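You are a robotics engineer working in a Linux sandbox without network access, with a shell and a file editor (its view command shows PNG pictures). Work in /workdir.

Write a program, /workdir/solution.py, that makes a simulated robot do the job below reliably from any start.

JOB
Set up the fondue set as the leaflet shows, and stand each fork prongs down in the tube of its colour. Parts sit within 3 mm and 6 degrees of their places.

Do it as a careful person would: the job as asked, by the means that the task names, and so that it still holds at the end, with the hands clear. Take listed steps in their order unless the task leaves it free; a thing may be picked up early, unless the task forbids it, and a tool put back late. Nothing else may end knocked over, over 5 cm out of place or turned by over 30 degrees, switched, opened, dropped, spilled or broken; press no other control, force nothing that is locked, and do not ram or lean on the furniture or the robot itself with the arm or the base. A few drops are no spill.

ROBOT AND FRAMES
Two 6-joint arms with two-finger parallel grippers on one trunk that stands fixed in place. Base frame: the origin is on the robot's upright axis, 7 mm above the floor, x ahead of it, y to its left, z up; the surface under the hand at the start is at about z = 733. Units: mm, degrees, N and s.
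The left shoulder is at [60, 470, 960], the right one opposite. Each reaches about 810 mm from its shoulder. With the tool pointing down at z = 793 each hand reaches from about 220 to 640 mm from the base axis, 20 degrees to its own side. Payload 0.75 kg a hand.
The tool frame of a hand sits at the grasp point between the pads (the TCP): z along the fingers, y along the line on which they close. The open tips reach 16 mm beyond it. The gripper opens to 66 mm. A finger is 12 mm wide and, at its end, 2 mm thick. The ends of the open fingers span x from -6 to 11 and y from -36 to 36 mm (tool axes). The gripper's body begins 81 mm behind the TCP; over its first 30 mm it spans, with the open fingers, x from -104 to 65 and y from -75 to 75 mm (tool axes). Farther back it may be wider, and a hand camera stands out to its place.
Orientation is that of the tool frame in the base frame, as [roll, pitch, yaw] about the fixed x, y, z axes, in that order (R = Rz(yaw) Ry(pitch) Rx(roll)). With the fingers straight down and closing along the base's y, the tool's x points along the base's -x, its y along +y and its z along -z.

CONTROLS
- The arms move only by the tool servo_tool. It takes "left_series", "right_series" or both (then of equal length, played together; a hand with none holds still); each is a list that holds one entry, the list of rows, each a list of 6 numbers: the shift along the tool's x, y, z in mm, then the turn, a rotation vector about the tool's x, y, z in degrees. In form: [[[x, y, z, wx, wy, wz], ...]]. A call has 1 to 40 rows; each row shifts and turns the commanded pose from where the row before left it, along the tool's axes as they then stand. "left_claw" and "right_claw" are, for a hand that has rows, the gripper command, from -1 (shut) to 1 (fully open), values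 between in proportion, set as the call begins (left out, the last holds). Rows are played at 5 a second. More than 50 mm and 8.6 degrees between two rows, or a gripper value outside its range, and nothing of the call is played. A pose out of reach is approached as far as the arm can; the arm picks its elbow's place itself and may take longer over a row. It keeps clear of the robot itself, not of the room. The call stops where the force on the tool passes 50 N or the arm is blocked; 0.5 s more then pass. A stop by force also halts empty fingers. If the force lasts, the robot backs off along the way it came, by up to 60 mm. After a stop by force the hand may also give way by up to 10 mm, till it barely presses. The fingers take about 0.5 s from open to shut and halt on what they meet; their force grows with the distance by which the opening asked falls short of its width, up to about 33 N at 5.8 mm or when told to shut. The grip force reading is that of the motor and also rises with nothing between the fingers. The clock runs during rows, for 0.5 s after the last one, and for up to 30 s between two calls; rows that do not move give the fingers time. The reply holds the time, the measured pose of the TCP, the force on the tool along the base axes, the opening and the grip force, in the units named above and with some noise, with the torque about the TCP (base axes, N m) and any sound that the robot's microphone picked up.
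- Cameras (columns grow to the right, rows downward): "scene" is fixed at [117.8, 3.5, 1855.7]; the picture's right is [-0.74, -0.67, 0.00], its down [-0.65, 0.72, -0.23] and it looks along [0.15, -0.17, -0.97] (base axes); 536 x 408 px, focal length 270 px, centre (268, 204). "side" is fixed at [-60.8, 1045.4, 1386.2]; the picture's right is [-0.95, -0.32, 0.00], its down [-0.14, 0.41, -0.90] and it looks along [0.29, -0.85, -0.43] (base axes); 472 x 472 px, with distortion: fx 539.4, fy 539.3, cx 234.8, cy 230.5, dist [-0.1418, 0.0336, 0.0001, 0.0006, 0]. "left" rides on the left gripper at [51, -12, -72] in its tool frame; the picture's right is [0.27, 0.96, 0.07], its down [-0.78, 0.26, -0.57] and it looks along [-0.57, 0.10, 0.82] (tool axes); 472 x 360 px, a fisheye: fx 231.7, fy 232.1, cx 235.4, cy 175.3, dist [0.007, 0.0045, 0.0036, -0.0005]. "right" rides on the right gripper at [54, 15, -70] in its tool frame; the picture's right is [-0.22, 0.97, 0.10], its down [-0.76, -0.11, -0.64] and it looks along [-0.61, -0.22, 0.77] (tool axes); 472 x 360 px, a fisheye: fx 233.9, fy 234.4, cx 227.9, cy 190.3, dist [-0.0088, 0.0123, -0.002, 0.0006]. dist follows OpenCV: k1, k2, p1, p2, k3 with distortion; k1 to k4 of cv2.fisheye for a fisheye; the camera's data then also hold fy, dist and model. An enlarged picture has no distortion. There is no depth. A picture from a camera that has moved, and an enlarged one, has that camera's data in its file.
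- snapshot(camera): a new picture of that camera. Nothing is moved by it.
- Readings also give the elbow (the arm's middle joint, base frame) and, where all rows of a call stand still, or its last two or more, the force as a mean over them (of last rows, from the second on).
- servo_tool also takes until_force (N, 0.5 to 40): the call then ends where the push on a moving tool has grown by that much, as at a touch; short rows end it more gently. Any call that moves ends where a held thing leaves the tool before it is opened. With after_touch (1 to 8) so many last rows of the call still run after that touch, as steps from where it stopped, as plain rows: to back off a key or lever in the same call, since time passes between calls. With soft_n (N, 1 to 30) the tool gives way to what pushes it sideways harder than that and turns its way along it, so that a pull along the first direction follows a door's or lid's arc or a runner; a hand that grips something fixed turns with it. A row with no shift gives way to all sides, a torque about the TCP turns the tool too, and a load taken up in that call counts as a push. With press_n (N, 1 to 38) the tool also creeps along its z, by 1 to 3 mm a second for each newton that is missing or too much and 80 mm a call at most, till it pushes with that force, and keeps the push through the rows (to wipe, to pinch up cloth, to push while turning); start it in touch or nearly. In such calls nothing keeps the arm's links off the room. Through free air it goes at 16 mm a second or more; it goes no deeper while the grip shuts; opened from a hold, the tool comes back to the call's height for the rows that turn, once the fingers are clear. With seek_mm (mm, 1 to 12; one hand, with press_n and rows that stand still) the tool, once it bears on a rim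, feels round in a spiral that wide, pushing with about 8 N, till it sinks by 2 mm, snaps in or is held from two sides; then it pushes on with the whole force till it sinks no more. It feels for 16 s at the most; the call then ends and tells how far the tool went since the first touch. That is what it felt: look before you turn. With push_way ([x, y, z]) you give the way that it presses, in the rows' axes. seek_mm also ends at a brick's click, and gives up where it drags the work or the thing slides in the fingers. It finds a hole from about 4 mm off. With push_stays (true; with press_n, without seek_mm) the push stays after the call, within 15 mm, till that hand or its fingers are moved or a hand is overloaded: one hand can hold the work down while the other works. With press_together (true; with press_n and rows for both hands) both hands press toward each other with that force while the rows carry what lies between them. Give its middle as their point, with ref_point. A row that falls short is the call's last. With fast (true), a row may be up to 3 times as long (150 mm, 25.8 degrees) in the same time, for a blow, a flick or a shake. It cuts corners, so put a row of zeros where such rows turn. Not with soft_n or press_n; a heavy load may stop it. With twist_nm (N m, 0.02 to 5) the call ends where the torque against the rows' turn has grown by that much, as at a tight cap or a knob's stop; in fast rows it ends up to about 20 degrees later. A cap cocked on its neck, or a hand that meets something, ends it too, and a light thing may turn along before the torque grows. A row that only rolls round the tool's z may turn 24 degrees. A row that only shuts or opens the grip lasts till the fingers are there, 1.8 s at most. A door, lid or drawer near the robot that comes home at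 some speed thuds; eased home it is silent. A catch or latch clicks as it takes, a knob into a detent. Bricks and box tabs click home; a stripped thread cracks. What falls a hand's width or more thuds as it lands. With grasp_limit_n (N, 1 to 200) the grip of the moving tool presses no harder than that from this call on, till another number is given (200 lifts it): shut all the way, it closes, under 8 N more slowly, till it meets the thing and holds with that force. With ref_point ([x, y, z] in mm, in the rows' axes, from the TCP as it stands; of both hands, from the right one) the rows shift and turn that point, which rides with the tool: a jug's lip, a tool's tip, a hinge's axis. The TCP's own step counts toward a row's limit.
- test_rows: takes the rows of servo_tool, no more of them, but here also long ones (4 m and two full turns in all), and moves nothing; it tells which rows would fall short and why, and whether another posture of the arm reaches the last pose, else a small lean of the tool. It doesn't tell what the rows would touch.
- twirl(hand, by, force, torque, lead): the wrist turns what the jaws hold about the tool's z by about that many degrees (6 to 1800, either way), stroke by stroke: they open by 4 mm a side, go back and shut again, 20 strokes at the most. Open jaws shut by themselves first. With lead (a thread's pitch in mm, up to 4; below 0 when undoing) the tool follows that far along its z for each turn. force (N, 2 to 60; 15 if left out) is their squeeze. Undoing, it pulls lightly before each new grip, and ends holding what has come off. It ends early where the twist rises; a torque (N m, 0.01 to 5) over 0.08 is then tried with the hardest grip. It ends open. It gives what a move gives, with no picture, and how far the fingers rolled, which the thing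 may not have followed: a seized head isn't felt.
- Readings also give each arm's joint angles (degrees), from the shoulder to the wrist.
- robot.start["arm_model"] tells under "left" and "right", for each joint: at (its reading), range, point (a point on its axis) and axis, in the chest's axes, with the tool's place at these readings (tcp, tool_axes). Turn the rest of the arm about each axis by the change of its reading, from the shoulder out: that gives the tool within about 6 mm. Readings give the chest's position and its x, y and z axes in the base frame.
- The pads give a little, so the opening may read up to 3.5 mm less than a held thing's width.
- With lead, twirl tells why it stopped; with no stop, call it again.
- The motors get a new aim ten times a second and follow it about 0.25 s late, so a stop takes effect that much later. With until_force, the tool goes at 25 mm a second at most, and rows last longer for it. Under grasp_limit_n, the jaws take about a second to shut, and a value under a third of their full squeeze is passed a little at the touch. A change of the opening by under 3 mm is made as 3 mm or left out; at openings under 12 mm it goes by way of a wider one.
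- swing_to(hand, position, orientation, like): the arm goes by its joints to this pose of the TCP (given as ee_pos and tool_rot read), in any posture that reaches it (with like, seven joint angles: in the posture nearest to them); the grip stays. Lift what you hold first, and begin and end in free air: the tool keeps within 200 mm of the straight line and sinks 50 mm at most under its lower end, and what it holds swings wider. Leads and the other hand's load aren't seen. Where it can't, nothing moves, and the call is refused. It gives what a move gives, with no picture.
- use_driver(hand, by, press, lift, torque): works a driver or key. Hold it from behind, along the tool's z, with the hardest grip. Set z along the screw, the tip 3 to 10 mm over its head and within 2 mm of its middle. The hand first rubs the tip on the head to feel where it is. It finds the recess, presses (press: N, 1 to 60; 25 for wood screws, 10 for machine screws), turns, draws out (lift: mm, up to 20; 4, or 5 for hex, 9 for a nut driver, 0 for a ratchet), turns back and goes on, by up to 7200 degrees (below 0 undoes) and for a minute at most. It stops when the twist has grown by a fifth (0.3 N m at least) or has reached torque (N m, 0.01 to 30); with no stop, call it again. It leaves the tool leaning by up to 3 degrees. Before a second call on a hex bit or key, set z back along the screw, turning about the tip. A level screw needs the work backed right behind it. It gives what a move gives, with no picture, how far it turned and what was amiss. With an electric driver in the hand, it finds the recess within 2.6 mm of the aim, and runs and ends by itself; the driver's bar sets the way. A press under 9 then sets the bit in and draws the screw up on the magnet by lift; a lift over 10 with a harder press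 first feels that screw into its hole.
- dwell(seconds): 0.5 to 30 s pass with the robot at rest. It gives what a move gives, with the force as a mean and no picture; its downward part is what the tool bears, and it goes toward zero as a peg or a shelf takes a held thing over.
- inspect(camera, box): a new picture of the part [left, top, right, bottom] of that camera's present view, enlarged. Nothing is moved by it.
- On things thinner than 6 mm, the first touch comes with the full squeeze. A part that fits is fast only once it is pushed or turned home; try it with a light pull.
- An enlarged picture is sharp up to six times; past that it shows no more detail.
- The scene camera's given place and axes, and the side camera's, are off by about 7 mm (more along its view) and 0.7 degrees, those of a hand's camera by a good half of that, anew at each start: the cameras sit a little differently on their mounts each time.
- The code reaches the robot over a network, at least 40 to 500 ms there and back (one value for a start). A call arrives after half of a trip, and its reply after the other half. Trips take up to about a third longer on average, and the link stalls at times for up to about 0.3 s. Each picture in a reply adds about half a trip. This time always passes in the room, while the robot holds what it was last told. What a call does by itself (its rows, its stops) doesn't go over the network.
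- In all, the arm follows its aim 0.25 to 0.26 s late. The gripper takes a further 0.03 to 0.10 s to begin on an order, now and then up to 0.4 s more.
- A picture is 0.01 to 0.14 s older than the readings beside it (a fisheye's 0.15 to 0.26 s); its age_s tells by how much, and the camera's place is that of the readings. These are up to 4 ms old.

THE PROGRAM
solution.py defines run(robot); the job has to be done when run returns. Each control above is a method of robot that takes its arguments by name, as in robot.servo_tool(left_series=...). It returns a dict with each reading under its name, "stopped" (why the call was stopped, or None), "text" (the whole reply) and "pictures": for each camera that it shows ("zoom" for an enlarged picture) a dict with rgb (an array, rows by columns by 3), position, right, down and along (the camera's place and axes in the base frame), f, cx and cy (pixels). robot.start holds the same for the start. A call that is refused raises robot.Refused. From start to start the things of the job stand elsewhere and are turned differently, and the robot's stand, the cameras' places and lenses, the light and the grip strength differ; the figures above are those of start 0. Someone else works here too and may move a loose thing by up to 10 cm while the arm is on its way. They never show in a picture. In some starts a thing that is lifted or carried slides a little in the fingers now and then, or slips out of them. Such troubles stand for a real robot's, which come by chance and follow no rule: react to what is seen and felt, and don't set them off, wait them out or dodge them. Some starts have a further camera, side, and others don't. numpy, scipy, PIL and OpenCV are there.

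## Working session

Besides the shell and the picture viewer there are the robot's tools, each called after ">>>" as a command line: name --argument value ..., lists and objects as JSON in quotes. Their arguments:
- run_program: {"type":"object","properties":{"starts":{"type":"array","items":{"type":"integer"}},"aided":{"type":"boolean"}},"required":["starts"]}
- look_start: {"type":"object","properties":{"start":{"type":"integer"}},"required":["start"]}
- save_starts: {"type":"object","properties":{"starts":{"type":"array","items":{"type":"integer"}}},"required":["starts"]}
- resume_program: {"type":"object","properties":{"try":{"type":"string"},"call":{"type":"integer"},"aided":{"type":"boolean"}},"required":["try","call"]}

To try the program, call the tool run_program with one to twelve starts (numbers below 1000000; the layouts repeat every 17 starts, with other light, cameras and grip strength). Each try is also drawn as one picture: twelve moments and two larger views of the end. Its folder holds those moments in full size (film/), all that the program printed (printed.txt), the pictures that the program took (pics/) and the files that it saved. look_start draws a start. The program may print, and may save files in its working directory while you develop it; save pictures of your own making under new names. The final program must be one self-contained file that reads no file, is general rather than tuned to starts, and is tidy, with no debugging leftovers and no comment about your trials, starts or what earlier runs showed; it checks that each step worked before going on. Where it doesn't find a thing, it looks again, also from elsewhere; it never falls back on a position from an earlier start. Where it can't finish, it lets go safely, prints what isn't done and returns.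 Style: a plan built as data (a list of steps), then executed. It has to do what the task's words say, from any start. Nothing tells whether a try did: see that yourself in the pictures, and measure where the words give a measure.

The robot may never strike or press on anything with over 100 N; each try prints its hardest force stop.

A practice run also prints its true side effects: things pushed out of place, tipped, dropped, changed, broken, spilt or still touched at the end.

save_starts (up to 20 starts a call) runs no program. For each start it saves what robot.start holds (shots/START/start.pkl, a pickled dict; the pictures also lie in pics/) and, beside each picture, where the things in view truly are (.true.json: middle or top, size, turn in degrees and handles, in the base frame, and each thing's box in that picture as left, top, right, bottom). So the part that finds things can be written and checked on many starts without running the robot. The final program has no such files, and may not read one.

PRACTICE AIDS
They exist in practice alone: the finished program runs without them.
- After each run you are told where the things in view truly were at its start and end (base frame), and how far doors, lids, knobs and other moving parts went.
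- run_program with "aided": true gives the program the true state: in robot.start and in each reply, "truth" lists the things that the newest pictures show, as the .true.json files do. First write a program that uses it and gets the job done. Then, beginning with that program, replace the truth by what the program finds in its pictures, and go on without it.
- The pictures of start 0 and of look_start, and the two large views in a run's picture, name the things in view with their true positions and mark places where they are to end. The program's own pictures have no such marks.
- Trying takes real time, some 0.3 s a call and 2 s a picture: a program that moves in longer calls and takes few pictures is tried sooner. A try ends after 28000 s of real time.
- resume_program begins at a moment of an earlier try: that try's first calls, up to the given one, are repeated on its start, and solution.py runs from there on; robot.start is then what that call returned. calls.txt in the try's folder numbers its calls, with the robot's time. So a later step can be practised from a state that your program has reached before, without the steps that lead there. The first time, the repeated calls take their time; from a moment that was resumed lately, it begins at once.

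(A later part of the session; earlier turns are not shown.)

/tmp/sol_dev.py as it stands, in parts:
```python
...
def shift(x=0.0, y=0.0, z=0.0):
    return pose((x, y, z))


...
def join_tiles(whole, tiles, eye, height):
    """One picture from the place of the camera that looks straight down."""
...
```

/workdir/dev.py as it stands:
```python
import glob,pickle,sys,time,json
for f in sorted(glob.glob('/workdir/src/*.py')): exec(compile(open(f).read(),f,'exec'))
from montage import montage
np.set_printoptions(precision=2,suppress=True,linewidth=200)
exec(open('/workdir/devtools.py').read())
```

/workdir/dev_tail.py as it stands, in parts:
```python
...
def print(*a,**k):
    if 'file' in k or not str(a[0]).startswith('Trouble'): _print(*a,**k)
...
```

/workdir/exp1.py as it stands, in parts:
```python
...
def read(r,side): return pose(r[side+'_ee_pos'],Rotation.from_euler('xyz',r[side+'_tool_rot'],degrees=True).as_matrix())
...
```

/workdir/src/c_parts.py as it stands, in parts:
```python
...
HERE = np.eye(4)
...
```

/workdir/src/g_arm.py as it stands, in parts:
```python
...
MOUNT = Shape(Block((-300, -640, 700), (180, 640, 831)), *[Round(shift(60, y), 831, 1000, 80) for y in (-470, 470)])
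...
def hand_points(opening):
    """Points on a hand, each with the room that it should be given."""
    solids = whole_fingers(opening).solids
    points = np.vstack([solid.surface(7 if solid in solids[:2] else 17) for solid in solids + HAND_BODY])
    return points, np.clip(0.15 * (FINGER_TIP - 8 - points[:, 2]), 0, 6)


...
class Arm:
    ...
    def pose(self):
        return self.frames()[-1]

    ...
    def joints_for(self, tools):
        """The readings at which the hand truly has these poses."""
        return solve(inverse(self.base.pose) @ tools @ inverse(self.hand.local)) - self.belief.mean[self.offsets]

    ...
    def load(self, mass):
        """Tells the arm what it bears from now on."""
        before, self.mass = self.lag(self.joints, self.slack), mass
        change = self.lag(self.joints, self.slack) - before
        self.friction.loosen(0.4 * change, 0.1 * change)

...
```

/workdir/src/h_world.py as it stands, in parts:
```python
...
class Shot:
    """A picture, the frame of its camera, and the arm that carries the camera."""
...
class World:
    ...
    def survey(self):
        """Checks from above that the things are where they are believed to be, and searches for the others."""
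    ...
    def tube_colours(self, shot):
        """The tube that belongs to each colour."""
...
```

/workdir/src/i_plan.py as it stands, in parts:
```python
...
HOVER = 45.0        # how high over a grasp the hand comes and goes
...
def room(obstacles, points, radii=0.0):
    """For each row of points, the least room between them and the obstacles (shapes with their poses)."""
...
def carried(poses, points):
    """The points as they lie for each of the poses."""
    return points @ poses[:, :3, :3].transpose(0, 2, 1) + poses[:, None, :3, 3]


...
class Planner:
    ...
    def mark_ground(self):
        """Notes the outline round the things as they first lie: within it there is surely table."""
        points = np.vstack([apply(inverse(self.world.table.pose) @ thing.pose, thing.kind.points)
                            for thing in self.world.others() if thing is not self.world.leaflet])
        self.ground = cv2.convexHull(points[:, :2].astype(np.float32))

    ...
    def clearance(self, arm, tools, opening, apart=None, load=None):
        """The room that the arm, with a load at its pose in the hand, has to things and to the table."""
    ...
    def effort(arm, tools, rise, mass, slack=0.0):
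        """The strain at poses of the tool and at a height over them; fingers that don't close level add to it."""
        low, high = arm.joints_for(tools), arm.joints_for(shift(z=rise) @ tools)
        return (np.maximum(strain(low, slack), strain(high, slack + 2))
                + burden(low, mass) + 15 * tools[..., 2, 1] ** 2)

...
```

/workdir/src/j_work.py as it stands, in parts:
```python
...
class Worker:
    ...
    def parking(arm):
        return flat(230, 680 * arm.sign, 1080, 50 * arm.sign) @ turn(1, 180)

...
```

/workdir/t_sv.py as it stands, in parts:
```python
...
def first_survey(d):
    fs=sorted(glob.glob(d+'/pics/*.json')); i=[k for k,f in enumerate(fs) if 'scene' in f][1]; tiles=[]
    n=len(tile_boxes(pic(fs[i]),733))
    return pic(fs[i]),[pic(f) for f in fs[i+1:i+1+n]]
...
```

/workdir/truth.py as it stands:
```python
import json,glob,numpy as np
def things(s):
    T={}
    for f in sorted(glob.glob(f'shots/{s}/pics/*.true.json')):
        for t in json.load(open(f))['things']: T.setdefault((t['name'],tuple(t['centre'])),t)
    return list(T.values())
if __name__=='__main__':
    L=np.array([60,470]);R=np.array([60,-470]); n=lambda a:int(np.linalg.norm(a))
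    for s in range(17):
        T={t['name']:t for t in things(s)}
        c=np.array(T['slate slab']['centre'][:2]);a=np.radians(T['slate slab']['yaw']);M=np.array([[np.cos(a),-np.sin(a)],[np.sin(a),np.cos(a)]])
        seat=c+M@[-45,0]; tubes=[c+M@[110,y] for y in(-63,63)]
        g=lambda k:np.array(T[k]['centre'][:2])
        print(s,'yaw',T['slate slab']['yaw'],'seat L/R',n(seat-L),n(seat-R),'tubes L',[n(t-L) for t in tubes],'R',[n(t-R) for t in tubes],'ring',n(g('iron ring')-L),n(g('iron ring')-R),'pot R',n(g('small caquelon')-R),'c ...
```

```bash
cd /workdir && ls -d runs/*_start{14,31,48,65,99,116,133} 2>/dev/null; grep -h "MOVE yellow\|MOVE.*fork" runs/05*_start{99,116}/log.txt runs/04*_start{48,65}/log.txt 2>/dev/null | cut -c1-150; grep -h "find .*fork" runs/05*_start{99,116}/log.txt runs/04*_start{48,65}/log.txt | cut -c1-120; ls runs/062_start133 runs/062_start133/pics | head -30; ls runs/062_start133/pics | tail -30 | tr '\n' ' '
```

```text
runs/026_start14
runs/029_start14
runs/031_start14
runs/032_start31
runs/036_start48
runs/038_start48
runs/041_start48
runs/045_start65
runs/055_start99
runs/056_start116
runs/060_start116
runs/062_start133
 1069 #619 MOVE red fork left cost 0.3 grasp 4 final  real 1396
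 1175 #689 MOVE yellow fork left cost 3.2 grasp 4 final  real 1516
 1292 #764 MOVE green fork left cost 4.1 grasp 5 [331.3  38.8 744.9]  real 1640
 1362 #798 MOVE green fork right cost 0.1 grasp 4 final  real 1695
 1468 #867 MOVE blue fork left cost 4.2 grasp 6 [331.3  38.8 745.1]  real 1824
 1535 #899 MOVE blue fork right cost 0.1 grasp 4 final  real 1882
 1158 #703 MOVE red fork left cost 0.3 grasp 4 final  real 1509
 1264 #770 MOVE yellow fork left cost 3.4 grasp 4 final  real 1632
 1376 #842 MOVE green fork left cost 4.0 grasp 5 final  real 1765
 1489 #917 MOVE blue fork left cost 4.2 grasp 6 [330.1  11.9 744.3]  real 1902
 1558 #950 MOVE blue fork right cost 0.1 grasp 4 final  real 1960
 1493 #987 MOVE red fork left cost 0.3 grasp 4 final  real 1727
 1601 #1055 MOVE yellow fork left cost 3.8 grasp 4 final  real 1832
 1718 #1128 MOVE green fork left cost 4.1 grasp 5 [358.1  44.8 744.7]  real 1948
 1787 #1163 MOVE green fork right cost 0.1 grasp 4 final  real 1995
 1898 #1237 MOVE blue fork left cost 4.2 grasp 6 [333.1  44.8 744.7]  real 2086
 1961 #1269 MOVE blue fork right cost 0.1 grasp 4 final  real 2127
    6 #12 find red fork (array([388. , 207.3, 740.9]), 90, 'true [  86.5 -295.4    6.5] yaw 83 tilt 90 belief-true [ 1.7
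    6 #12 find yellow fork (array([209.5, 203.5, 740.6]), 90, 'true [ 260.1 -325.2    6.5] yaw 75 tilt 90 belief-true [ 
    6 #12 find green fork (array([330.6, 111.2, 740.4]), 90, 'true [ 159.9 -209.8    6.5] yaw 73 tilt 90 belief-true [ 1
    6 #12 find blue fork (array([293.5, 232.3, 740.3]), 90, 'true [ 171.1 -334.9    6.5] yaw 66 tilt 90 belief-true [ 1.
    6 #12 find red fork (array([385.4, 200.3, 738. ]), 90, 'true [  86.5 -295.4    6.5] yaw 83 tilt 90 belief-true [ 1.8
    6 #12 find yellow fork (array([208. , 196.1, 737.8]), 90, 'true [ 260.1 -325.2    6.5] yaw 75 tilt 90 belief-true [ 
    6 #12 find green fork (array([329.3, 103.1, 737.7]), 90, 'true [ 159.9 -209.8    6.5] yaw 73 tilt 90 belief-true [ 1
    6 #12 find blue fork (array([292.4, 223.7, 737.7]), 90, 'true [ 171.1 -334.9    6.5] yaw 66 tilt 90 belief-true [ 1.
    6 #14 find red fork (array([391.2, 215.9, 739.6]), 90, 'true [  86.5 -295.4    6.5] yaw 83 tilt 90 belief-true [ 1.6
    6 #14 find yellow fork (array([213.3, 209.6, 739.3]), 90, 'true [ 260.1 -325.2    6.5] yaw 75 tilt 90 belief-true [ 
    6 #14 find green fork (array([336. , 117.8, 739.4]), 90, 'true [ 159.9 -209.8    6.5] yaw 73 tilt 90 belief-true [ 1
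    6 #14 find blue fork (array([297.6, 237. , 739.4]), 90, 'true [ 171.1 -334.9    6.5] yaw 66 tilt 90 belief-true [ 1.
    6 #9 find red fork (array([389.1, 215.8, 738.2]), 90, 'true [  86.5 -295.4    6.5] yaw 83 tilt 90 belief-true [ 1.7 
    6 #9 find yellow fork (array([211.6, 209.9, 738.2]), 90, 'true [ 260.1 -325.2    6.5] yaw 75 tilt 90 belief-true [ 2
    6 #9 find green fork (array([333.3, 117.5, 738.2]), 90, 'true [ 159.9 -209.8    6.5] yaw 73 tilt 90 belief-true [ 1.
    6 #9 find blue fork (array([296.2, 239.2, 738.1]), 90, 'true [ 171.1 -334.9    6.5] yaw 66 tilt 90 belief-true [ 1.2
runs/062_start133:
calls.txt
film
film.png
pics
printed.txt
solution.py

runs/062_start133/pics:
000_left.json
000_left.png
000_right.json
000_right.png
000_scene.json
000_scene.png
000_side.json
000_side.png
004_scene.json
004_scene.png
005_zoom.json
005_zoom.png
006_zoom.json
006_zoom.png
007_zoom.json
007_zoom.png
008_zoom.json
008_zoom.png
009_zoom.json
009_zoom.png
010_zoom.json
922_zoom.json 922_zoom.png 923_zoom.json 923_zoom.png 924_zoom.json 924_zoom.png 925_zoom.json 925_zoom.png 926_zoom.json 926_zoom.png 927_scene.json 927_scene.png 928_zoom.json 928_zoom.png 929_zoom.json 929_zoom.png 930_zoom.json 930_zoom.png 931_zoom.json 931_zoom.png 932_zoom.json 932_zoom.png 933_zoom.json 933_zoom.png 934_zoom.json 934_zoom.png 935_zoom.json 935_zoom.png 936_zoom.json 936_zoom.png 
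```

>>> save_starts --starts '[133]'

```text
shots/133: start.pkl, pics/000_scene.true.json, pics/000_right.true.json, pics/000_left.true.json, pics/000_side.true.json
```

```bash
cd /workdir && cat > t_133.py <<'E'
__name__='x'
exec(open('t_sv.py').read())
d='runs/062_start133'
class R: start=pickle.load(open('shots/133/start.pkl','rb')); Refused=KeyError
k=Worker(R); w=k.world; p=k.planner
sc,tiles=first_survey(d); shot=Shot(join_tiles(sc,tiles,w.overhead.pose,733),w.overhead); w.top_shot=lambda:shot
for a in w.arms: a.parked=True; a.joints=a.joints_for(k.parking(a))
w.survey(); p.mark_ground(); tubes=w.tube_colours(shot)
f=[f for f in w.forks if f.colour=='yellow'][0]; print(f.middle,w.table.pose[2,3],w.slab.middle)
arm=w.arms[1]; kind=f.kind
def report(place):
    tools=place@kind.turns[:,None]@kind.grips
    ef=p.effort(arm,tools,HOVER,kind.mass)
    for s,g in zip(*np.nonzero(np.isfinite(ef)&(ef<30))):
        t=tools[s,g][None]; op=kind.grasps[g].opening; pts,rad=hand_points(round(op))
        print(s,g,'eff %.1f'%ef[s,g],'q',np.round(arm.joints_for(t[0])),'around',p.clearance(arm,t,op,f),p.clearance(arm,shift(z=HOVER)@t,op,f)[0],'mount',room([(MOUNT,HERE)],carried(t,pts),rad))
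if 1:
  true=shift(*(np.array([216,209,746])-f.middle))
  report(true@f.pose)
E
python3 t_133.py; grep -n "MOUNT" src/*.py; grep -rn -i "itself\|own body\|keeps clear" runs/*/log.txt | cut -c1-260 | head
```

```text
[190.29 -74.88 744.43] 738.4312358723934 [525.37 -58.98 752.92]
0 0 eff 4.0 q [ -72.   48.   85.   12.   86. -166.] around (array([-42.09]), array([2.94])) [-7.67] mount [-42.09]
0 1 eff 3.9 q [ -71.   43.   92.   11.   76. -165.] around (array([-31.25]), array([3.27])) [-6.55] mount [-31.25]
0 2 eff 3.7 q [ -69.   37.  100.   10.   66. -164.] around (array([-21.99]), array([3.27])) [-5.16] mount [-21.99]
0 3 eff 3.4 q [ -68.   33.  106.    8.   56. -162.] around (array([-14.15]), array([3.27])) [-5.06] mount [-14.15]
0 4 eff 2.9 q [ -66.   29.  113.    5.   45. -159.] around (array([-8.05]), array([3.27])) [-4.96] mount [-8.05]
0 5 eff 2.2 q [ -64.   26.  120.    0.   35. -153.] around (array([-7.85]), array([3.26])) [-3.81] mount [-7.85]
0 6 eff 2.0 q [ -62.   23.  125.   -9.   25. -142.] around (array([-7.64]), array([3.26])) [-4.1] mount [-7.64]
0 7 eff 2.8 q [ -59.   22.  131.  -32.   16. -118.] around (array([-12.23]), array([3.26])) [-4.17] mount [-12.23]
0 8 eff 3.5 q [-56.  22. 136. -80.  14. -68.] around (array([-19.15]), array([3.26])) [-4.26] mount [-19.15]
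0 9 eff 2.6 q [ -53.   23.  140. -115.   21.  -30.] around (array([-27.55]), array([3.26])) [-4.71] mount [-27.55]
0 10 eff 2.1 q [ -49.   26.  143. -127.   33.  -13.] around (array([-37.6]), array([2.25])) [-5.3] mount [-37.6]
0 11 eff 5.9 q [ -50.   25.  143. -127.   32.  165.] around (array([-42.1]), array([2.94])) [-5.33] mount [-42.1]
0 12 eff 4.2 q [ -53.   22.  139. -113.   20.  147.] around (array([-31.26]), array([3.26])) [-4.75] mount [-31.26]
0 13 eff 3.5 q [-57.  21. 135. -76.  14. 108.] around (array([-22.]), array([3.26])) [-4.14] mount [-22.]
0 14 eff 2.6 q [-60.  22. 130. -30.  17.  60.] around (array([-14.16]), array([3.26])) [-4.18] mount [-14.16]
0 15 eff 0.7 q [-62.  24. 124.  -9.  25.  37.] around (array([-7.9]), array([3.26])) [-4.12] mount [-7.9]
0 16 eff 0.0 q [-65.  26. 118.   0.  35.  26.] around (array([-7.88]), array([3.26])) [-3.84] mount [-7.88]
0 17 eff 0.0 q [-67.  30. 112.   5.  46.  21.] around (array([-8.08]), array([3.27])) [-5.02] mount [-8.08]
0 18 eff 0.0 q [-68.  34. 105.   7.  56.  18.] around (array([-12.22]), array([3.27])) [-5.12] mount [-12.22]
0 19 eff 0.0 q [-70.  38.  98.   9.  66.  16.] around (array([-19.14]), array([3.27])) [-5.21] mount [-19.14]
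0 20 eff 0.0 q [-71.  44.  91.  11.  76.  15.] around (array([-27.54]), array([3.27])) [-6.59] mount [-27.54]
0 21 eff 0.0 q [-72.  49.  83.  12.  86.  14.] around (array([-37.59]), array([2.27])) [-7.7] mount [-37.59]
0 22 eff 3.8 q [ -70.   40.   96.   11.   73. -165.] around (array([-26.51]), array([5.57])) [-5.21] mount [-26.51]
0 23 eff 3.5 q [ -68.   34.  105.    9.   60. -163.] around (array([-15.58]), array([5.57])) [-3.98] mount [-15.58]
0 24 eff 3.0 q [ -66.   29.  113.    6.   47. -159.] around (array([-7.]), array([5.57])) [-3.51] mount [-7.]
0 25 eff 2.2 q [ -64.   25.  121.    0.   34. -153.] around (array([-6.7]), array([5.56])) [-1.24] mount [-6.7]
0 26 eff 2.1 q [ -60.   22.  129.  -14.   22. -137.] around (array([-6.43]), array([5.56])) [-2.74] mount [-6.43]
0 27 eff 3.5 q [-57.  20. 135. -55.  14. -93.] around (array([-13.2]), array([5.56])) [-2.87] mount [-13.2]
0 28 eff 2.8 q [ -52.   21.  141. -109.   19.  -36.] around (array([-23.02]), array([5.56])) [-3.56] mount [-23.02]
0 29 eff 3.9 q [ -53.   21.  140. -106.   19.  141.] around (array([-26.52]), array([5.56])) [-3.55] mount [-26.52]
0 30 eff 3.4 q [-57.  20. 134. -52.  14.  83.] around (array([-15.59]), array([5.56])) [-2.82] mount [-15.59]
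0 31 eff 1.2 q [-61.  22. 127. -13.  23.  42.] around (array([-7.01]), array([5.56])) [-2.64] mount [-7.01]
0 32 eff 0.0 q [-64.  25. 120.   0.  35.  27.] around (array([-6.73]), array([5.56])) [-1.27] mount [-6.73]
0 33 eff 0.0 q [-67.  30. 112.   6.  48.  20.] around (array([-6.98]), array([5.57])) [-3.79] mount [-6.98]
0 34 eff 0.0 q [-69.  35. 103.   9.  61.  17.] around (array([-13.19]), array([5.57])) [-4.03] mount [-13.19]
0 35 eff 0.0 q [-70.  41.  94.  11.  73.  15.] around (array([-23.01]), array([5.57])) [-5.44] mount [-23.01]
1 15 eff 3.0 q [-71.  23. 129.  37.  19. -13.] around (array([-30.16]), array([-0.16])) [-13.98] mount [-30.16]
1 16 eff 1.2 q [-73.  25. 123.  29.  30.  -7.] around (array([-26.36]), array([-0.16])) [-14.14] mount [-26.36]
1 17 eff 1.0 q [-74.  29. 116.  26.  41.  -5.] around (array([-29.21]), array([-0.16])) [-14.27] mount [-29.21]
1 18 eff 1.0 q [-75.  33. 109.  24.  52.  -3.] around (array([-34.33]), array([-0.16])) [-14.09] mount [-34.33]
1 19 eff 1.0 q [-76.  37. 102.  22.  63.  -2.] around (array([-41.01]), array([-0.16])) [-15.05] mount [-41.01]
1 20 eff 1.1 q [-76.  43.  95.  21.  73.  -1.] around (array([-49.13]), array([-0.16])) [-15.21] mount [-49.13]
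1 21 eff 1.1 q [-77.  48.  87.  21.  83.  -1.] around (array([-58.83]), array([-5.])) [-15.84] mount [-58.83]
1 31 eff 3.9 q [-70.  21. 133.  42.  15. -17.] around (array([-29.3]), array([2.32])) [-12.75] mount [-29.3]
1 32 eff 1.2 q [-73.  24. 125.  30.  30.  -7.] around (array([-24.3]), array([2.32])) [-11.66] mount [-24.3]
1 33 eff 1.0 q [-74.  28. 117.  25.  43.  -4.] around (array([-28.12]), array([2.32])) [-13.44] mount [-28.12]
1 34 eff 1.0 q [-75.  34. 108.  23.  57.  -3.] around (array([-35.26]), array([2.32])) [-13.41] mount [-35.26]
1 35 eff 1.1 q [-76.  40.  98.  22.  70.  -2.] around (array([-44.75]), array([2.32])) [-14.46] mount [-44.75]
2 0 eff 7.9 q [-81.  48.  90.  29.  83. 164.] around (array([-70.3]), array([-3.34])) [-41.16] mount [-70.3]
2 1 eff 7.7 q [-82.  43.  98.  32.  73. 161.] around (array([-70.24]), array([-3.06])) [-31.77] mount [-70.24]
2 2 eff 7.4 q [-82.  38. 106.  35.  64. 159.] around (array([-68.75]), array([-3.06])) [-23.75] mount [-68.75]
2 3 eff 7.0 q [-82.  34. 113.  40.  54. 154.] around (array([-61.97]), array([-3.06])) [-22.8] mount [-61.97]
2 4 eff 6.4 q [-82.  30. 120.  47.  44. 148.] around (array([-56.55]), array([-3.06])) [-22.19] mount [-56.55]
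2 5 eff 5.6 q [-81.  27. 127.  59.  35. 138.] around (array([-52.61]), array([-3.06])) [-21.18] mount [-52.61]
2 6 eff 4.8 q [-80.  25. 133.  77.  28. 121.] around (array([-55.71]), array([-3.06])) [-22.49] mount [-55.71]
2 7 eff 5.3 q [-78.  24. 139. 106.  25.  95.] around (array([-60.31]), array([-3.06])) [-23.18] mount [-60.31]
2 8 eff 6.8 q [-76.  25. 144. 136.  29.  68.] around (array([-66.3]), array([-3.06])) [-23.21] mount [-66.3]
2 9 eff 8.7 q [-72.  27. 148. 158.  38.  50.] around (array([-67.03]), array([-3.06])) [-28.57] mount [-67.03]
2 12 eff 8.8 q [ -73.   26.  147.  157.   37. -129.] around (array([-68.59]), array([-3.06])) [-31.78] mount [-68.59]
2 13 eff 6.6 q [ -76.   24.  143.  134.   28. -110.] around (array([-68.76]), array([-3.06])) [-23.76] mount [-68.76]
2 14 eff 5.2 q [-79.  24. 138. 103.  25. -83.] around (array([-61.98]), array([-3.06])) [-22.91] mount [-61.98]
2 15 eff 4.2 q [-80.  25. 132.  76.  28. -57.] around (array([-56.56]), array([-3.06])) [-22.76] mount [-56.56]
2 16 eff 3.9 q [-81.  28. 126.  58.  36. -41.] around (array([-52.61]), array([-3.06])) [-21.24] mount [-52.61]
2 17 eff 3.9 q [-82.  31. 119.  47.  45. -31.] around (array([-55.71]), array([-3.06])) [-22.03] mount [-55.71]
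2 18 eff 3.9 q [-82.  35. 112.  40.  54. -25.] around (array([-60.3]), array([-3.06])) [-23.18] mount [-60.3]
2 19 eff 3.9 q [-82.  39. 104.  35.  64. -21.] around (array([-66.29]), array([-3.06])) [-23.7] mount [-66.29]
2 20 eff 3.9 q [-82.  44.  97.  32.  74. -18.] around (array([-69.21]), array([-3.06])) [-28.56] mount [-69.21]
2 21 eff 3.9 q [-81.  49.  89.  29.  83. -16.] around (array([-69.03]), array([-11.82])) [-37.26] mount [-69.03]
2 22 eff 7.5 q [-82.  41. 102.  33.  70. 160.] around (array([-69.67]), array([-0.57])) [-27.67] mount [-69.67]
2 23 eff 7.1 q [-82.  35. 111.  38.  58. 156.] around (array([-63.21]), array([-0.57])) [-22.08] mount [-63.21]
2 24 eff 6.5 q [-82.  30. 120.  46.  46. 149.] around (array([-55.78]), array([-0.57])) [-21.93] mount [-55.78]
2 25 eff 5.6 q [-81.  26. 129.  60.  35. 137.] around (array([-50.62]), array([-0.57])) [-21.31] mount [-50.62]
2 26 eff 4.7 q [-80.  24. 136.  85.  27. 114.] around (array([-54.74]), array([-0.57])) [-21.8] mount [-54.74]
2 27 eff 6.2 q [-77.  23. 143. 124.  26.  79.] around (array([-61.14]), array([-0.57])) [-22.32] mount [-61.14]
2 28 eff 8.7 q [-72.  25. 149. 155.  36.  53.] around (array([-68.68]), array([-0.57])) [-24.65] mount [-68.68]
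2 29 eff 8.5 q [ -73.   25.  148.  153.   35. -126.] around (array([-66.81]), array([-0.57])) [-27.68] mount [-66.81]
2 30 eff 6.1 q [-77.  23. 142. 121.  26. -99.] around (array([-63.22]), array([-0.57])) [-22.] mount [-63.22]
2 31 eff 4.4 q [-80.  24. 135.  83.  27. -64.] around (array([-55.79]), array([-0.57])) [-22.01] mount [-55.79]
2 32 eff 3.9 q [-81.  27. 127.  59.  35. -42.] around (array([-50.62]), array([-0.57])) [-21.37] mount [-50.62]
2 33 eff 3.9 q [-82.  31. 119.  45.  47. -30.] around (array([-54.73]), array([-0.57])) [-21.8] mount [-54.73]
2 34 eff 3.9 q [-82.  36. 110.  37.  59. -23.] around (array([-61.13]), array([-0.57])) [-22.74] mount [-61.13]
2 35 eff 3.9 q [-82.  42. 101.  33.  71. -19.] around (array([-69.64]), array([-0.57])) [-24.64] mount [-69.64]
3 0 eff 9.8 q [-86.  52.  90.  37.  86. 149.] around (array([-70.62]), array([-16.9])) [-60.39] mount [-70.62]
3 1 eff 9.6 q [-87.  47.  98.  41.  78. 146.] around (array([-70.88]), array([-9.24])) [-56.81] mount [-70.88]
3 2 eff 9.3 q [-88.  43. 106.  46.  69. 141.] around (array([-70.93]), array([-5.23])) [-50.26] mount [-70.93]
3 3 eff 8.9 q [-89.  39. 113.  52.  61. 136.] around (array([-70.79]), array([-5.23])) [-44.72] mount [-70.79]
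3 4 eff 8.5 q [-89.  36. 120.  61.  54. 128.] around (array([-71.11]), array([-5.23])) [-40.3] mount [-71.11]
3 5 eff 8.1 q [-89.  33. 127.  73.  48. 117.] around (array([-71.47]), array([-5.23])) [-37.09] mount [-71.47]
3 6 eff 8.1 q [-89.  32. 133.  88.  44. 104.] around (array([-71.34]), array([-5.23])) [-39.62] mount [-71.34]
3 7 eff 8.6 q [-87.  31. 139. 107.  44.  88.] around (array([-71.45]), array([-5.23])) [-43.37] mount [-71.45]
3 8 eff 9.8 q [-85.  32. 144. 125.  47.  72.] around (array([-70.35]), array([-5.23])) [-48.26] mount [-70.35]
3 9 eff 11.4 q [-82.  35. 148. 142.  55.  60.] around (array([-70.43]), array([-6.63])) [-54.2] mount [-70.43]
3 10 eff 13.4 q [-77.  39. 151. 156.  66.  53.] around (array([-69.79]), array([-17.75])) [-60.49] mount [-69.79]
3 11 eff 13.2 q [ -78.   38.  150.  155.   64. -127.] around (array([-70.61]), array([-16.91])) [-58.01] mount [-70.61]
3 12 eff 11.2 q [ -83.   34.  147.  141.   54. -119.] around (array([-70.89]), array([-9.25])) [-56.82] mount [-70.89]
3 13 eff 9.6 q [ -86.   32.  143.  124.   47. -106.] around (array([-70.94]), array([-5.23])) [-50.27] mount [-70.94]
3 14 eff 8.5 q [-88.  31. 138. 105.  43. -91.] around (array([-70.79]), array([-5.23])) [-44.73] mount [-70.79]
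3 15 eff 8.0 q [-89.  32. 132.  87.  44. -75.] around (array([-71.11]), array([-5.23])) [-40.31] mount [-71.11]
3 16 eff 7.9 q [-89.  34. 125.  72.  48. -62.] around (array([-71.47]), array([-5.23])) [-37.09] mount [-71.47]
3 17 eff 7.9 q [-89.  36. 119.  61.  54. -51.] around (array([-71.34]), array([-5.23])) [-39.61] mount [-71.34]
3 18 eff 7.9 q [-89.  40. 112.  52.  61. -44.] around (array([-71.46]), array([-5.23])) [-43.36] mount [-71.46]
3 19 eff 7.9 q [-88.  43. 104.  46.  70. -38.] around (array([-70.35]), array([-5.23])) [-48.25] mount [-70.35]
3 20 eff 7.8 q [-87.  48.  97.  41.  78. -34.] around (array([-70.43]), array([-6.62])) [-54.19] mount [-70.43]
3 21 eff 7.8 q [-85.  53.  89.  37.  87. -31.] around (array([-69.79]), array([-17.73])) [-61.29] mount [-69.79]
3 22 eff 9.5 q [-87.  45. 102.  42.  75. 144.] around (array([-70.67]), array([-5.89])) [-53.46] mount [-70.67]
3 23 eff 9.1 q [-89.  40. 111.  49.  65. 138.] around (array([-71.18]), array([-2.9])) [-45.73] mount [-71.18]
3 24 eff 8.6 q [-89.  36. 120.  59.  55. 129.] around (array([-70.73]), array([-2.9])) [-39.67] mount [-70.73]
3 25 eff 8.1 q [-89.  32. 129.  74.  47. 116.] around (array([-71.38]), array([-2.9])) [-35.46] mount [-71.38]
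3 26 eff 8.2 q [-89.  31. 136.  94.  44.  98.] around (array([-71.46]), array([-2.9])) [-38.82] mount [-71.46]
3 27 eff 9.3 q [-87.  31. 143. 117.  46.  78.] around (array([-71.45]), array([-2.9])) [-44.05] mount [-71.45]
3 28 eff 11.4 q [-83.  33. 149. 139.  54.  61.] around (array([-70.62]), array([-3.43])) [-51.] mount [-70.62]
3 29 eff 11.1 q [ -84.   33.  148.  137.   53. -117.] around (array([-70.68]), array([-5.9])) [-53.47] mount [-70.68]
3 30 eff 9.2 q [ -87.   31.  142.  115.   45. -100.] around (array([-71.17]), array([-2.9])) [-45.74] mount [-71.17]
3 31 eff 8.1 q [-89.  31. 135.  92.  44. -80.] around (array([-70.73]), array([-2.9])) [-39.68] mount [-70.73]
3 32 eff 7.9 q [-89.  33. 127.  73.  48. -63.] around (array([-71.37]), array([-2.9])) [-35.46] mount [-71.37]
3 33 eff 7.9 q [-89.  36. 119.  58.  55. -50.] around (array([-71.45]), array([-2.9])) [-38.81] mount [-71.45]
3 34 eff 7.9 q [-88.  41. 110.  49.  65. -41.] around (array([-71.46]), array([-2.9])) [-44.04] mount [-71.46]
3 35 eff 7.8 q [-87.  46. 100.  42.  75. -35.] around (array([-70.62]), array([-3.42])) [-50.99] mount [-70.62]
4 0 eff 12.7 q [-89.  57.  88.  43.  92. 136.] around (array([-69.45]), array([-38.95])) [-70.62] mount [-69.45]
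4 1 eff 12.4 q [-91.  53.  96.  48.  85. 132.] around (array([-69.35]), array([-33.54])) [-70.96] mount [-69.35]
4 2 eff 12.2 q [-92.  49. 103.  53.  78. 128.] around (array([-70.5]), array([-28.91])) [-70.77] mount [-70.5]
4 3 eff 12.1 q [-94.  46. 111.  60.  71. 122.] around (array([-71.27]), array([-24.99])) [-70.6] mount [-71.27]
4 4 eff 12.0 q [-95.  44. 118.  68.  66. 115.] around (array([-70.87]), array([-21.87])) [-69.44] mount [-70.87]
4 5 eff 12.0 q [-95.  42. 124.  78.  62. 106.] around (array([-69.43]), array([-19.6])) [-67.17] mount [-69.43]
4 6 eff 12.2 q [-95.  41. 130.  90.  60.  96.] around (array([-71.36]), array([-21.39])) [-68.96] mount [-71.36]
4 7 eff 12.5 q [-95.  41. 136. 103.  61.  85.] around (array([-70.76]), array([-24.04])) [-71.39] mount [-70.76]
4 8 eff 13.3 q [-93.  42. 141. 117.  64.  74.] around (array([-71.08]), array([-27.5])) [-70.83] mount [-71.08]
4 9 eff 14.6 q [-90.  45. 145. 130.  71.  65.] around (array([-70.41]), array([-31.69])) [-71.28] mount [-70.41]
4 10 eff 16.1 q [-85.  48. 148. 143.  80.  59.] around (array([-68.43]), array([-36.71])) [-70.56] mount [-68.43]
4 11 eff 15.9 q [ -86.   47.  147.  142.   79. -120.] around (array([-68.66]), array([-38.96])) [-70.61] mount [-68.66]
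4 12 eff 14.4 q [ -90.   44.  144.  129.   70. -114.] around (array([-68.55]), array([-33.55])) [-70.95] mount [-68.55]
4 13 eff 13.2 q [ -93.   42.  140.  116.   64. -105.] around (array([-70.49]), array([-28.92])) [-70.78] mount [-70.49]
4 14 eff 12.5 q [-95.  41. 135. 102.  60. -94.] around (array([-71.27]), array([-25.])) [-70.61] mount [-71.27]
4 15 eff 12.2 q [-95.  41. 129.  89.  60. -83.] around (array([-70.88]), array([-21.88])) [-69.45] mount [-70.88]
< truncated lines 136-256 >
... 114. -69.  73.  92.] around (array([-9.19]), array([-38.86])) [-1.26] mount [23.97]
20 12 eff 11.2 q [-34.  49. 108. -61.  75.  85.] around (array([-8.47]), array([-33.44])) [9.85] mount [24.26]
20 13 eff 11.2 q [-37.  49. 103. -54.  78.  78.] around (array([-10.48]), array([-28.8])) [12.38] mount [24.27]
20 14 eff 11.2 q [-39.  51.  97. -47.  81.  73.] around (array([-9.99]), array([-24.88])) [12.45] mount [24.28]
20 15 eff 11.3 q [-42.  53.  91. -42.  86.  68.] around (array([-7.37]), array([-21.74])) [12.69] mount [24.29]
20 16 eff 11.4 q [-44.  55.  85. -36.  91.  64.] around (array([-6.9]), array([-19.46])) [13.57] mount [24.08]
20 17 eff 11.9 q [-47.  58.  79. -31.  97.  61.] around (array([-10.09]), array([-21.25])) [13.82] mount [24.09]
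20 18 eff 13.1 q [-50.  61.  73. -27. 103.  59.] around (array([-9.02]), array([-23.9])) [15.02] mount [24.1]
20 19 eff 15.3 q [-52.  64.  66. -22. 109.  58.] around (array([-12.71]), array([-27.36])) [15.62] mount [24.1]
20 22 eff 16.7 q [ -53.   65.   64.  -18.  113. -121.] around (array([-12.82]), array([-31.05])) [14.73] mount [26.73]
20 23 eff 13.5 q [ -50.   61.   72.  -23.  105. -120.] around (array([-12.44]), array([-25.58])) [15.42] mount [26.73]
20 24 eff 11.8 q [ -46.   57.   80.  -29.   97. -118.] around (array([-9.18]), array([-21.29])) [14.58] mount [26.73]
20 25 eff 11.3 q [ -43.   54.   88.  -35.   90. -114.] around (array([-8.82]), array([-18.31])) [14.7] mount [26.72]
20 26 eff 11.2 q [ -39.   51.   95.  -42.   84. -109.] around (array([-8.22]), array([-20.69])) [13.17] mount [26.94]
20 27 eff 11.2 q [ -36.   49.  102.  -50.   79. -103.] around (array([-9.22]), array([-24.39])) [12.8] mount [26.93]
20 28 eff 11.2 q [-33.  48. 109. -58.  75. -95.] around (array([-8.64]), array([-29.31])) [12.82] mount [26.94]
20 29 eff 11.2 q [-33.  48. 108. -58.  76.  84.] around (array([-9.56]), array([-31.07])) [13.19] mount [26.94]
20 30 eff 11.2 q [-37.  50. 101. -50.  80.  76.] around (array([-8.96]), array([-25.59])) [12.98] mount [26.93]
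20 31 eff 11.2 q [-40.  52.  94. -42.  85.  70.] around (array([-9.17]), array([-21.3])) [13.1] mount [26.94]
20 32 eff 11.3 q [-43.  54.  87. -36.  91.  65.] around (array([-8.33]), array([-18.31])) [14.7] mount [26.72]
20 33 eff 11.9 q [-47.  58.  79. -30.  98.  61.] around (array([-8.58]), array([-20.68])) [14.82] mount [26.73]
20 34 eff 13.7 q [-50.  62.  71. -24. 105.  59.] around (array([-11.41]), array([-24.39])) [15.61] mount [26.73]
20 35 eff 17.1 q [-54.  66.  63. -19. 113.  58.] around (array([-13.37]), array([-29.3])) [15.09] mount [26.73]
21 0 eff 11.5 q [ -60.   63.   64.   -8.  110. -130.] around (array([-12.36]), array([-16.79])) [14.21] mount [8.98]
21 1 eff 9.0 q [ -57.   59.   71.  -12.  103. -129.] around (array([-10.1]), array([-9.12])) [21.94] mount [18.8]
21 2 eff 8.0 q [ -55.   55.   77.  -16.   96. -128.] around (array([-4.31]), array([-5.22])) [21.93] mount [21.93]
21 3 eff 7.7 q [ -52.   51.   84.  -21.   89. -125.] around (array([-0.92]), array([-5.22])) [21.92] mount [21.92]
21 4 eff 7.6 q [ -49.   48.   90.  -26.   82. -122.] around (array([-0.73]), array([-5.22])) [21.92] mount [21.92]
21 5 eff 7.5 q [ -47.   45.   96.  -31.   76. -118.] around (array([-1.36]), array([-5.22])) [21.9] mount [21.9]
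21 6 eff 7.5 q [ -44.   43.  102.  -38.   71. -112.] around (array([-2.25]), array([-5.22])) [22.11] mount [22.11]
21 7 eff 7.5 q [ -41.   41.  107.  -45.   66. -105.] around (array([-2.01]), array([-5.22])) [22.1] mount [22.1]
21 8 eff 7.5 q [-39.  40. 113. -54.  63. -97.] around (array([-1.77]), array([-5.22])) [22.1] mount [22.1]
21 9 eff 7.5 q [-36.  40. 118. -63.  61. -87.] around (array([-1.95]), array([-6.51])) [22.09] mount [22.09]
21 10 eff 7.5 q [-34.  41. 122. -73.  61. -77.] around (array([-2.64]), array([-17.72])) [12.36] mount [12.36]
21 11 eff 7.5 q [-35.  41. 121. -73.  61. 102.] around (array([-2.6]), array([-16.8])) [21.51] mount [12.12]
21 12 eff 7.5 q [-37.  40. 117. -63.  61.  92.] around (array([-0.9]), array([-9.13])) [22.09] mount [21.45]
21 13 eff 7.5 q [-39.  40. 112. -54.  63.  82.] around (array([-2.02]), array([-5.22])) [22.1] mount [22.1]
21 14 eff 7.5 q [-42.  42. 106. -45.  67.  74.] around (array([-2.34]), array([-5.22])) [22.1] mount [22.1]
21 15 eff 7.5 q [-45.  43. 100. -38.  71.  67.] around (array([-2.24]), array([-5.22])) [22.11] mount [22.11]
21 16 eff 7.5 q [-47.  46.  95. -32.  77.  62.] around (array([-1.36]), array([-5.22])) [21.9] mount [21.9]
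21 17 eff 7.5 q [-50.  48.  89. -26.  83.  57.] around (array([-0.88]), array([-5.22])) [21.92] mount [21.92]
21 18 eff 7.5 q [-52.  52.  82. -21.  89.  54.] around (array([-0.95]), array([-5.22])) [21.92] mount [21.92]
21 19 eff 7.7 q [-55.  55.  76. -17.  96.  52.] around (array([-3.87]), array([-5.22])) [21.93] mount [21.93]
21 20 eff 9.0 q [-58.  59.  69. -12. 103.  50.] around (array([-9.15]), array([-6.5])) [21.1] mount [21.1]
21 21 eff 11.6 q [-60.  64.  63.  -8. 110.  49.] around (array([-9.58]), array([-17.7])) [6.66] mount [6.66]
21 22 eff 8.5 q [ -56.   57.   74.  -12.  100. -129.] around (array([-9.22]), array([-5.77])) [24.4] mount [23.44]
21 23 eff 7.7 q [ -53.   52.   82.  -18.   92. -126.] around (array([-0.48]), array([-2.89])) [24.4] mount [24.4]
21 24 eff 7.6 q [ -49.   48.   90.  -24.   84. -122.] around (array([-0.64]), array([-2.89])) [24.4] mount [24.4]
21 25 eff 7.5 q [ -46.   44.   97.  -31.   76. -117.] around (array([0.12]), array([-2.89])) [24.39] mount [24.39]
21 26 eff 7.5 q [ -42.   42.  104.  -39.   70. -109.] around (array([-1.31]), array([-2.89])) [24.6] mount [24.6]
21 27 eff 7.5 q [ -39.   40.  111.  -49.   65. -100.] around (array([-1.29]), array([-2.89])) [24.6] mount [24.6]
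21 28 eff 7.5 q [-36.  39. 117. -60.  62. -89.] around (array([-0.21]), array([-3.3])) [24.6] mount [24.6]
21 29 eff 7.5 q [-36.  39. 116. -60.  62.  90.] around (array([-1.49]), array([-5.78])) [24.6] mount [24.6]
21 30 eff 7.5 q [-39.  40. 110. -49.  65.  79.] around (array([-1.61]), array([-2.89])) [24.6] mount [24.6]
21 31 eff 7.5 q [-43.  42. 103. -39.  70.  70.] around (array([-1.57]), array([-2.89])) [24.6] mount [24.6]
21 32 eff 7.5 q [-46.  45.  96. -31.  76.  63.] around (array([0.08]), array([-2.89])) [24.39] mount [24.39]
21 33 eff 7.5 q [-50.  48.  88. -24.  84.  57.] around (array([-0.83]), array([-2.89])) [24.4] mount [24.4]
21 34 eff 7.5 q [-53.  53.  81. -18.  92.  53.] around (array([-0.29]), array([-2.89])) [24.4] mount [24.4]
21 35 eff 8.2 q [-56.  57.  73. -13. 101.  51.] around (array([-7.91]), array([-3.29])) [24.4] mount [24.4]
22 0 eff 5.3 q [ -63.   56.   73.   -2.  100. -140.] around (array([-13.32]), array([-3.33])) [9.42] mount [-11.13]
22 1 eff 4.7 q [ -61.   51.   79.   -6.   92. -139.] around (array([-2.05]), array([-3.04])) [13.38] mount [-1.74]
22 2 eff 4.5 q [ -58.   47.   86.  -10.   84. -137.] around (array([6.67]), array([-3.04])) [16.3] mount [6.67]
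22 3 eff 4.3 q [ -56.   43.   92.  -14.   76. -133.] around (array([7.86]), array([-3.04])) [18.37] mount [14.39]
22 4 eff 4.1 q [ -54.   40.   99.  -19.   68. -129.] around (array([7.53]), array([-3.04])) [19.93] mount [19.3]
22 5 eff 3.9 q [ -51.   37.  105.  -26.   61. -123.] around (array([8.24]), array([-3.04])) [20.6] mount [20.49]
22 6 eff 3.8 q [ -48.   34.  111.  -34.   55. -115.] around (array([8.44]), array([-3.04])) [20.55] mount [20.06]
22 7 eff 3.7 q [ -46.   33.  116.  -44.   51. -105.] around (array([8.59]), array([-3.04])) [19.] mount [17.09]
22 8 eff 3.7 q [-43.  32. 121. -55.  48. -92.] around (array([8.94]), array([-3.04])) [16.82] mount [10.28]
22 9 eff 3.7 q [-40.  33. 126. -68.  47. -78.] around (array([2.01]), array([-3.04])) [14.09] mount [2.01]
22 10 eff 3.8 q [-38.  34. 130. -81.  49. -64.] around (array([-7.24]), array([-11.81])) [7.76] mount [-7.24]
22 11 eff 3.8 q [-38.  34. 129. -81.  49. 115.] around (array([-10.11]), array([-3.33])) [12.17] mount [-10.11]
22 12 eff 3.7 q [-41.  32. 125. -68.  47. 101.] around (array([-1.6]), array([-3.04])) [14.87] mount [-1.6]
22 13 eff 3.7 q [-43.  32. 120. -55.  48.  87.] around (array([7.5]), array([-3.04])) [17.58] mount [7.5]
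22 14 eff 3.7 q [-46.  33. 115. -43.  51.  74.] around (array([8.55]), array([-3.04])) [19.37] mount [15.22]
22 15 eff 3.7 q [-49.  35. 109. -34.  56.  64.] around (array([8.23]), array([-3.04])) [20.66] mount [20.21]
22 16 eff 3.7 q [-52.  37. 104. -26.  62.  57.] around (array([8.02]), array([-3.04])) [20.6] mount [20.43]
22 17 eff 3.7 q [-54.  40.  97. -19.  69.  51.] around (array([7.57]), array([-3.04])) [19.73] mount [19.03]
22 18 eff 3.7 q [-57.  44.  91. -14.  76.  46.] around (array([8.01]), array([-3.04])) [17.9] mount [16.34]
22 19 eff 3.7 q [-59.  48.  85. -10.  84.  43.] around (array([7.97]), array([-3.04])) [15.43] mount [9.46]
22 20 eff 3.8 q [-61.  52.  78.  -6.  92.  41.] around (array([-2.34]), array([-3.04])) [12.28] mount [1.48]
22 21 eff 4.4 q [-63.  57.  71.  -2. 100.  40.] around (array([-10.31]), array([-11.79])) [2.07] mount [-7.23]
22 22 eff 4.6 q [ -60.   49.   83.   -6.   89. -138.] around (array([2.41]), array([-0.55])) [16.42] mount [2.41]
22 23 eff 4.4 q [ -57.   44.   91.  -11.   79. -135.] around (array([9.02]), array([-0.55])) [19.7] mount [12.99]
22 24 eff 4.1 q [ -53.   40.   99.  -18.   70. -129.] around (array([9.02]), array([-0.55])) [21.82] mount [21.1]
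22 25 eff 3.9 q [ -50.   36.  106.  -26.   61. -122.] around (array([10.45]), array([-0.55])) [22.77] mount [22.66]
22 26 eff 3.7 q [ -47.   33.  113.  -36.   54. -112.] around (array([11.28]), array([-0.55])) [22.45] mount [21.88]
22 27 eff 3.7 q [-43.  32. 120. -49.  49. -98.] around (array([11.16]), array([-0.55])) [20.34] mount [16.25]
22 28 eff 3.7 q [-39.  32. 126. -64.  47. -81.] around (array([6.56]), array([-0.55])) [17.04] mount [6.56]
22 29 eff 3.7 q [-40.  31. 125. -64.  47.  98.] around (array([3.12]), array([-0.55])) [17.9] mount [3.12]
22 30 eff 3.7 q [-44.  32. 119. -49.  49.  81.] around (array([11.19]), array([-0.55])) [20.81] mount [13.91]
22 31 eff 3.7 q [-47.  33. 112. -36.  54.  68.] around (array([10.57]), array([-0.55])) [22.61] mount [22.08]
22 32 eff 3.7 q [-51.  36. 105. -26.  62.  57.] around (array([10.84]), array([-0.55])) [22.77] mount [22.6]
22 33 eff 3.7 q [-54.  40.  97. -18.  70.  50.] around (array([8.67]), array([-0.55])) [21.58] mount [20.78]
22 34 eff 3.7 q [-57.  45.  90. -12.  80.  45.] around (array([8.87]), array([-0.55])) [19.12] mount [15.4]
22 35 eff 3.7 q [-60.  50.  81.  -6.  89.  42.] around (array([-2.21]), array([-0.55])) [15.45] mount [5.71]
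23 0 eff 3.1 q [ -67.   51.   79.    5.   91. -152.] around (array([-24.34]), array([-0.46])) [1.7] mount [-24.34]
23 1 eff 3.0 q [ -65.   46.   87.    2.   82. -151.] around (array([-15.15]), array([-0.14])) [3.19] mount [-15.15]
23 2 eff 2.7 q [ -63.   41.   93.   -1.   73. -149.] around (array([-8.79]), array([-0.14])) [4.45] mount [-8.79]
23 3 eff 2.5 q [ -61.   37.  100.   -5.   64. -145.] around (array([-1.22]), array([-0.14])) [6.21] mount [-1.22]
23 4 eff 2.1 q [ -59.   33.  107.  -10.   55. -140.] around (array([4.83]), array([-0.14])) [8.23] mount [4.83]
23 5 eff 1.6 q [ -57.   30.  113.  -17.   47. -133.] around (array([7.08]), array([-0.14])) [9.16] mount [7.08]
23 6 eff 1.2 q [ -54.   28.  119.  -27.   39. -122.] around (array([5.76]), array([-0.14])) [8.8] mount [5.76]
23 7 eff 1.0 q [ -51.   26.  124.  -41.   34. -107.] around (array([0.64]), array([-0.14])) [6.9] mount [0.64]
23 8 eff 1.1 q [-49.  26. 129. -61.  31. -86.] around (array([-6.05]), array([-0.14])) [5.5] mount [-6.05]
23 9 eff 1.1 q [-46.  27. 133. -81.  33. -63.] around (array([-11.42]), array([-0.14])) [4.32] mount [-11.42]
23 10 eff 1.4 q [-43.  29. 137. -98.  38. -44.] around (array([-20.]), array([-4.98])) [2.89] mount [-20.]
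23 11 eff 1.9 q [-43.  28. 136. -97.  38. 134.] around (array([-24.35]), array([-0.46])) [3.34] mount [-24.35]
23 12 eff 1.1 q [-46.  26. 133. -80.  32. 115.] around (array([-13.88]), array([-0.14])) [4.69] mount [-13.88]
23 13 eff 1.1 q [-49.  26. 128. -60.  31.  92.] around (array([-8.8]), array([-0.14])) [5.77] mount [-8.8]
23 14 eff 1.0 q [-52.  26. 123. -41.  34.  72.] around (array([-1.23]), array([-0.14])) [7.27] mount [-1.23]
23 15 eff 1.0 q [-55.  28. 117. -27.  40.  57.] around (array([4.82]), array([-0.14])) [9.03] mount [4.82]
23 16 eff 1.0 q [-57.  31. 112. -17.  47.  46.] around (array([7.02]), array([-0.14])) [9.11] mount [7.02]
23 17 eff 1.0 q [-60.  34. 105. -10.  56.  39.] around (array([5.77]), array([-0.14])) [7.89] mount [5.77]
23 18 eff 1.0 q [-62.  38.  99.  -5.  65.  34.] around (array([0.65]), array([-0.14])) [5.71] mount [0.65]
23 19 eff 1.0 q [-64.  42.  92.  -1.  74.  31.] around (array([-6.04]), array([-0.14])) [4.08] mount [-6.04]
23 20 eff 1.0 q [-66.  47.  85.   2.  83.  29.] around (array([-14.08]), array([-0.14])) [2.73] mount [-14.08]
23 21 eff 1.0 q [-67.  52.  78.   5.  92.  28.] around (array([-19.99]), array([-4.96])) [-0.9] mount [-19.99]
23 22 eff 2.9 q [ -64.   44.   90.    1.   80. -150.] around (array([-13.16]), array([2.34])) [5.21] mount [-13.16]
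23 23 eff 2.6 q [ -62.   38.   99.   -3.   68. -147.] around (array([-2.6]), array([2.34])) [7.4] mount [-2.6]
23 24 eff 2.1 q [ -59.   33.  107.   -8.   57. -141.] around (array([5.69]), array([2.34])) [10.01] mount [5.69]
23 25 eff 1.6 q [ -56.   29.  114.  -17.   47. -132.] around (array([8.79]), array([2.33])) [11.3] mount [8.79]
23 26 eff 1.1 q [ -53.   26.  121.  -30.   38. -118.] around (array([6.85]), array([2.33])) [10.73] mount [6.85]
23 27 eff 1.1 q [-49.  25. 128. -51.  32. -96.] around (array([-0.3]), array([2.33])) [8.13] mount [-0.3]
23 28 eff 1.1 q [-45.  25. 134. -76.  32. -68.] around (array([-9.79]), array([2.33])) [6.38] mount [-9.79]
23 29 eff 1.1 q [-46.  25. 133. -75.  32. 110.] around (array([-10.9]), array([2.33])) [6.71] mount [-10.9]
23 30 eff 1.1 q [-50.  25. 127. -50.  32.  83.] around (array([-2.61]), array([2.33])) [8.59] mount [-2.61]
23 31 eff 1.0 q [-53.  26. 120. -30.  38.  61.] around (array([5.68]), array([2.33])) [10.89] mount [5.68]
23 32 eff 1.0 q [-57.  30. 113. -17.  47.  47.] around (array([8.74]), array([2.33])) [11.25] mount [8.74]
23 33 eff 1.0 q [-60.  34. 105.  -9.  58.  38.] around (array([6.86]), array([2.34])) [9.77] mount [6.86]
23 34 eff 1.0 q [-62.  39.  97.  -3.  69.  33.] around (array([-0.29]), array([2.34])) [6.81] mount [-0.29]
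23 35 eff 1.0 q [-65.  45.  89.   1.  80.  30.] around (array([-9.78]), array([2.34])) [4.77] mount [-9.78]
src/g_arm.py:72:MOUNT = Shape(Block((-300, -640, 700), (180, 640, 831)), *[Round(shift(60, y), 831, 1000, 80) for y in (-470, 470)])
src/i_plan.py:74:        around = np.min([room(things + [(MOUNT, HERE)], points, radii), room(things, links, ARM_RADIUS),
src/i_plan.py:227:            beside = [(other.shape, other.pose) for other in world.others(thing) if other is not prop] + [(MOUNT, HERE)]
```

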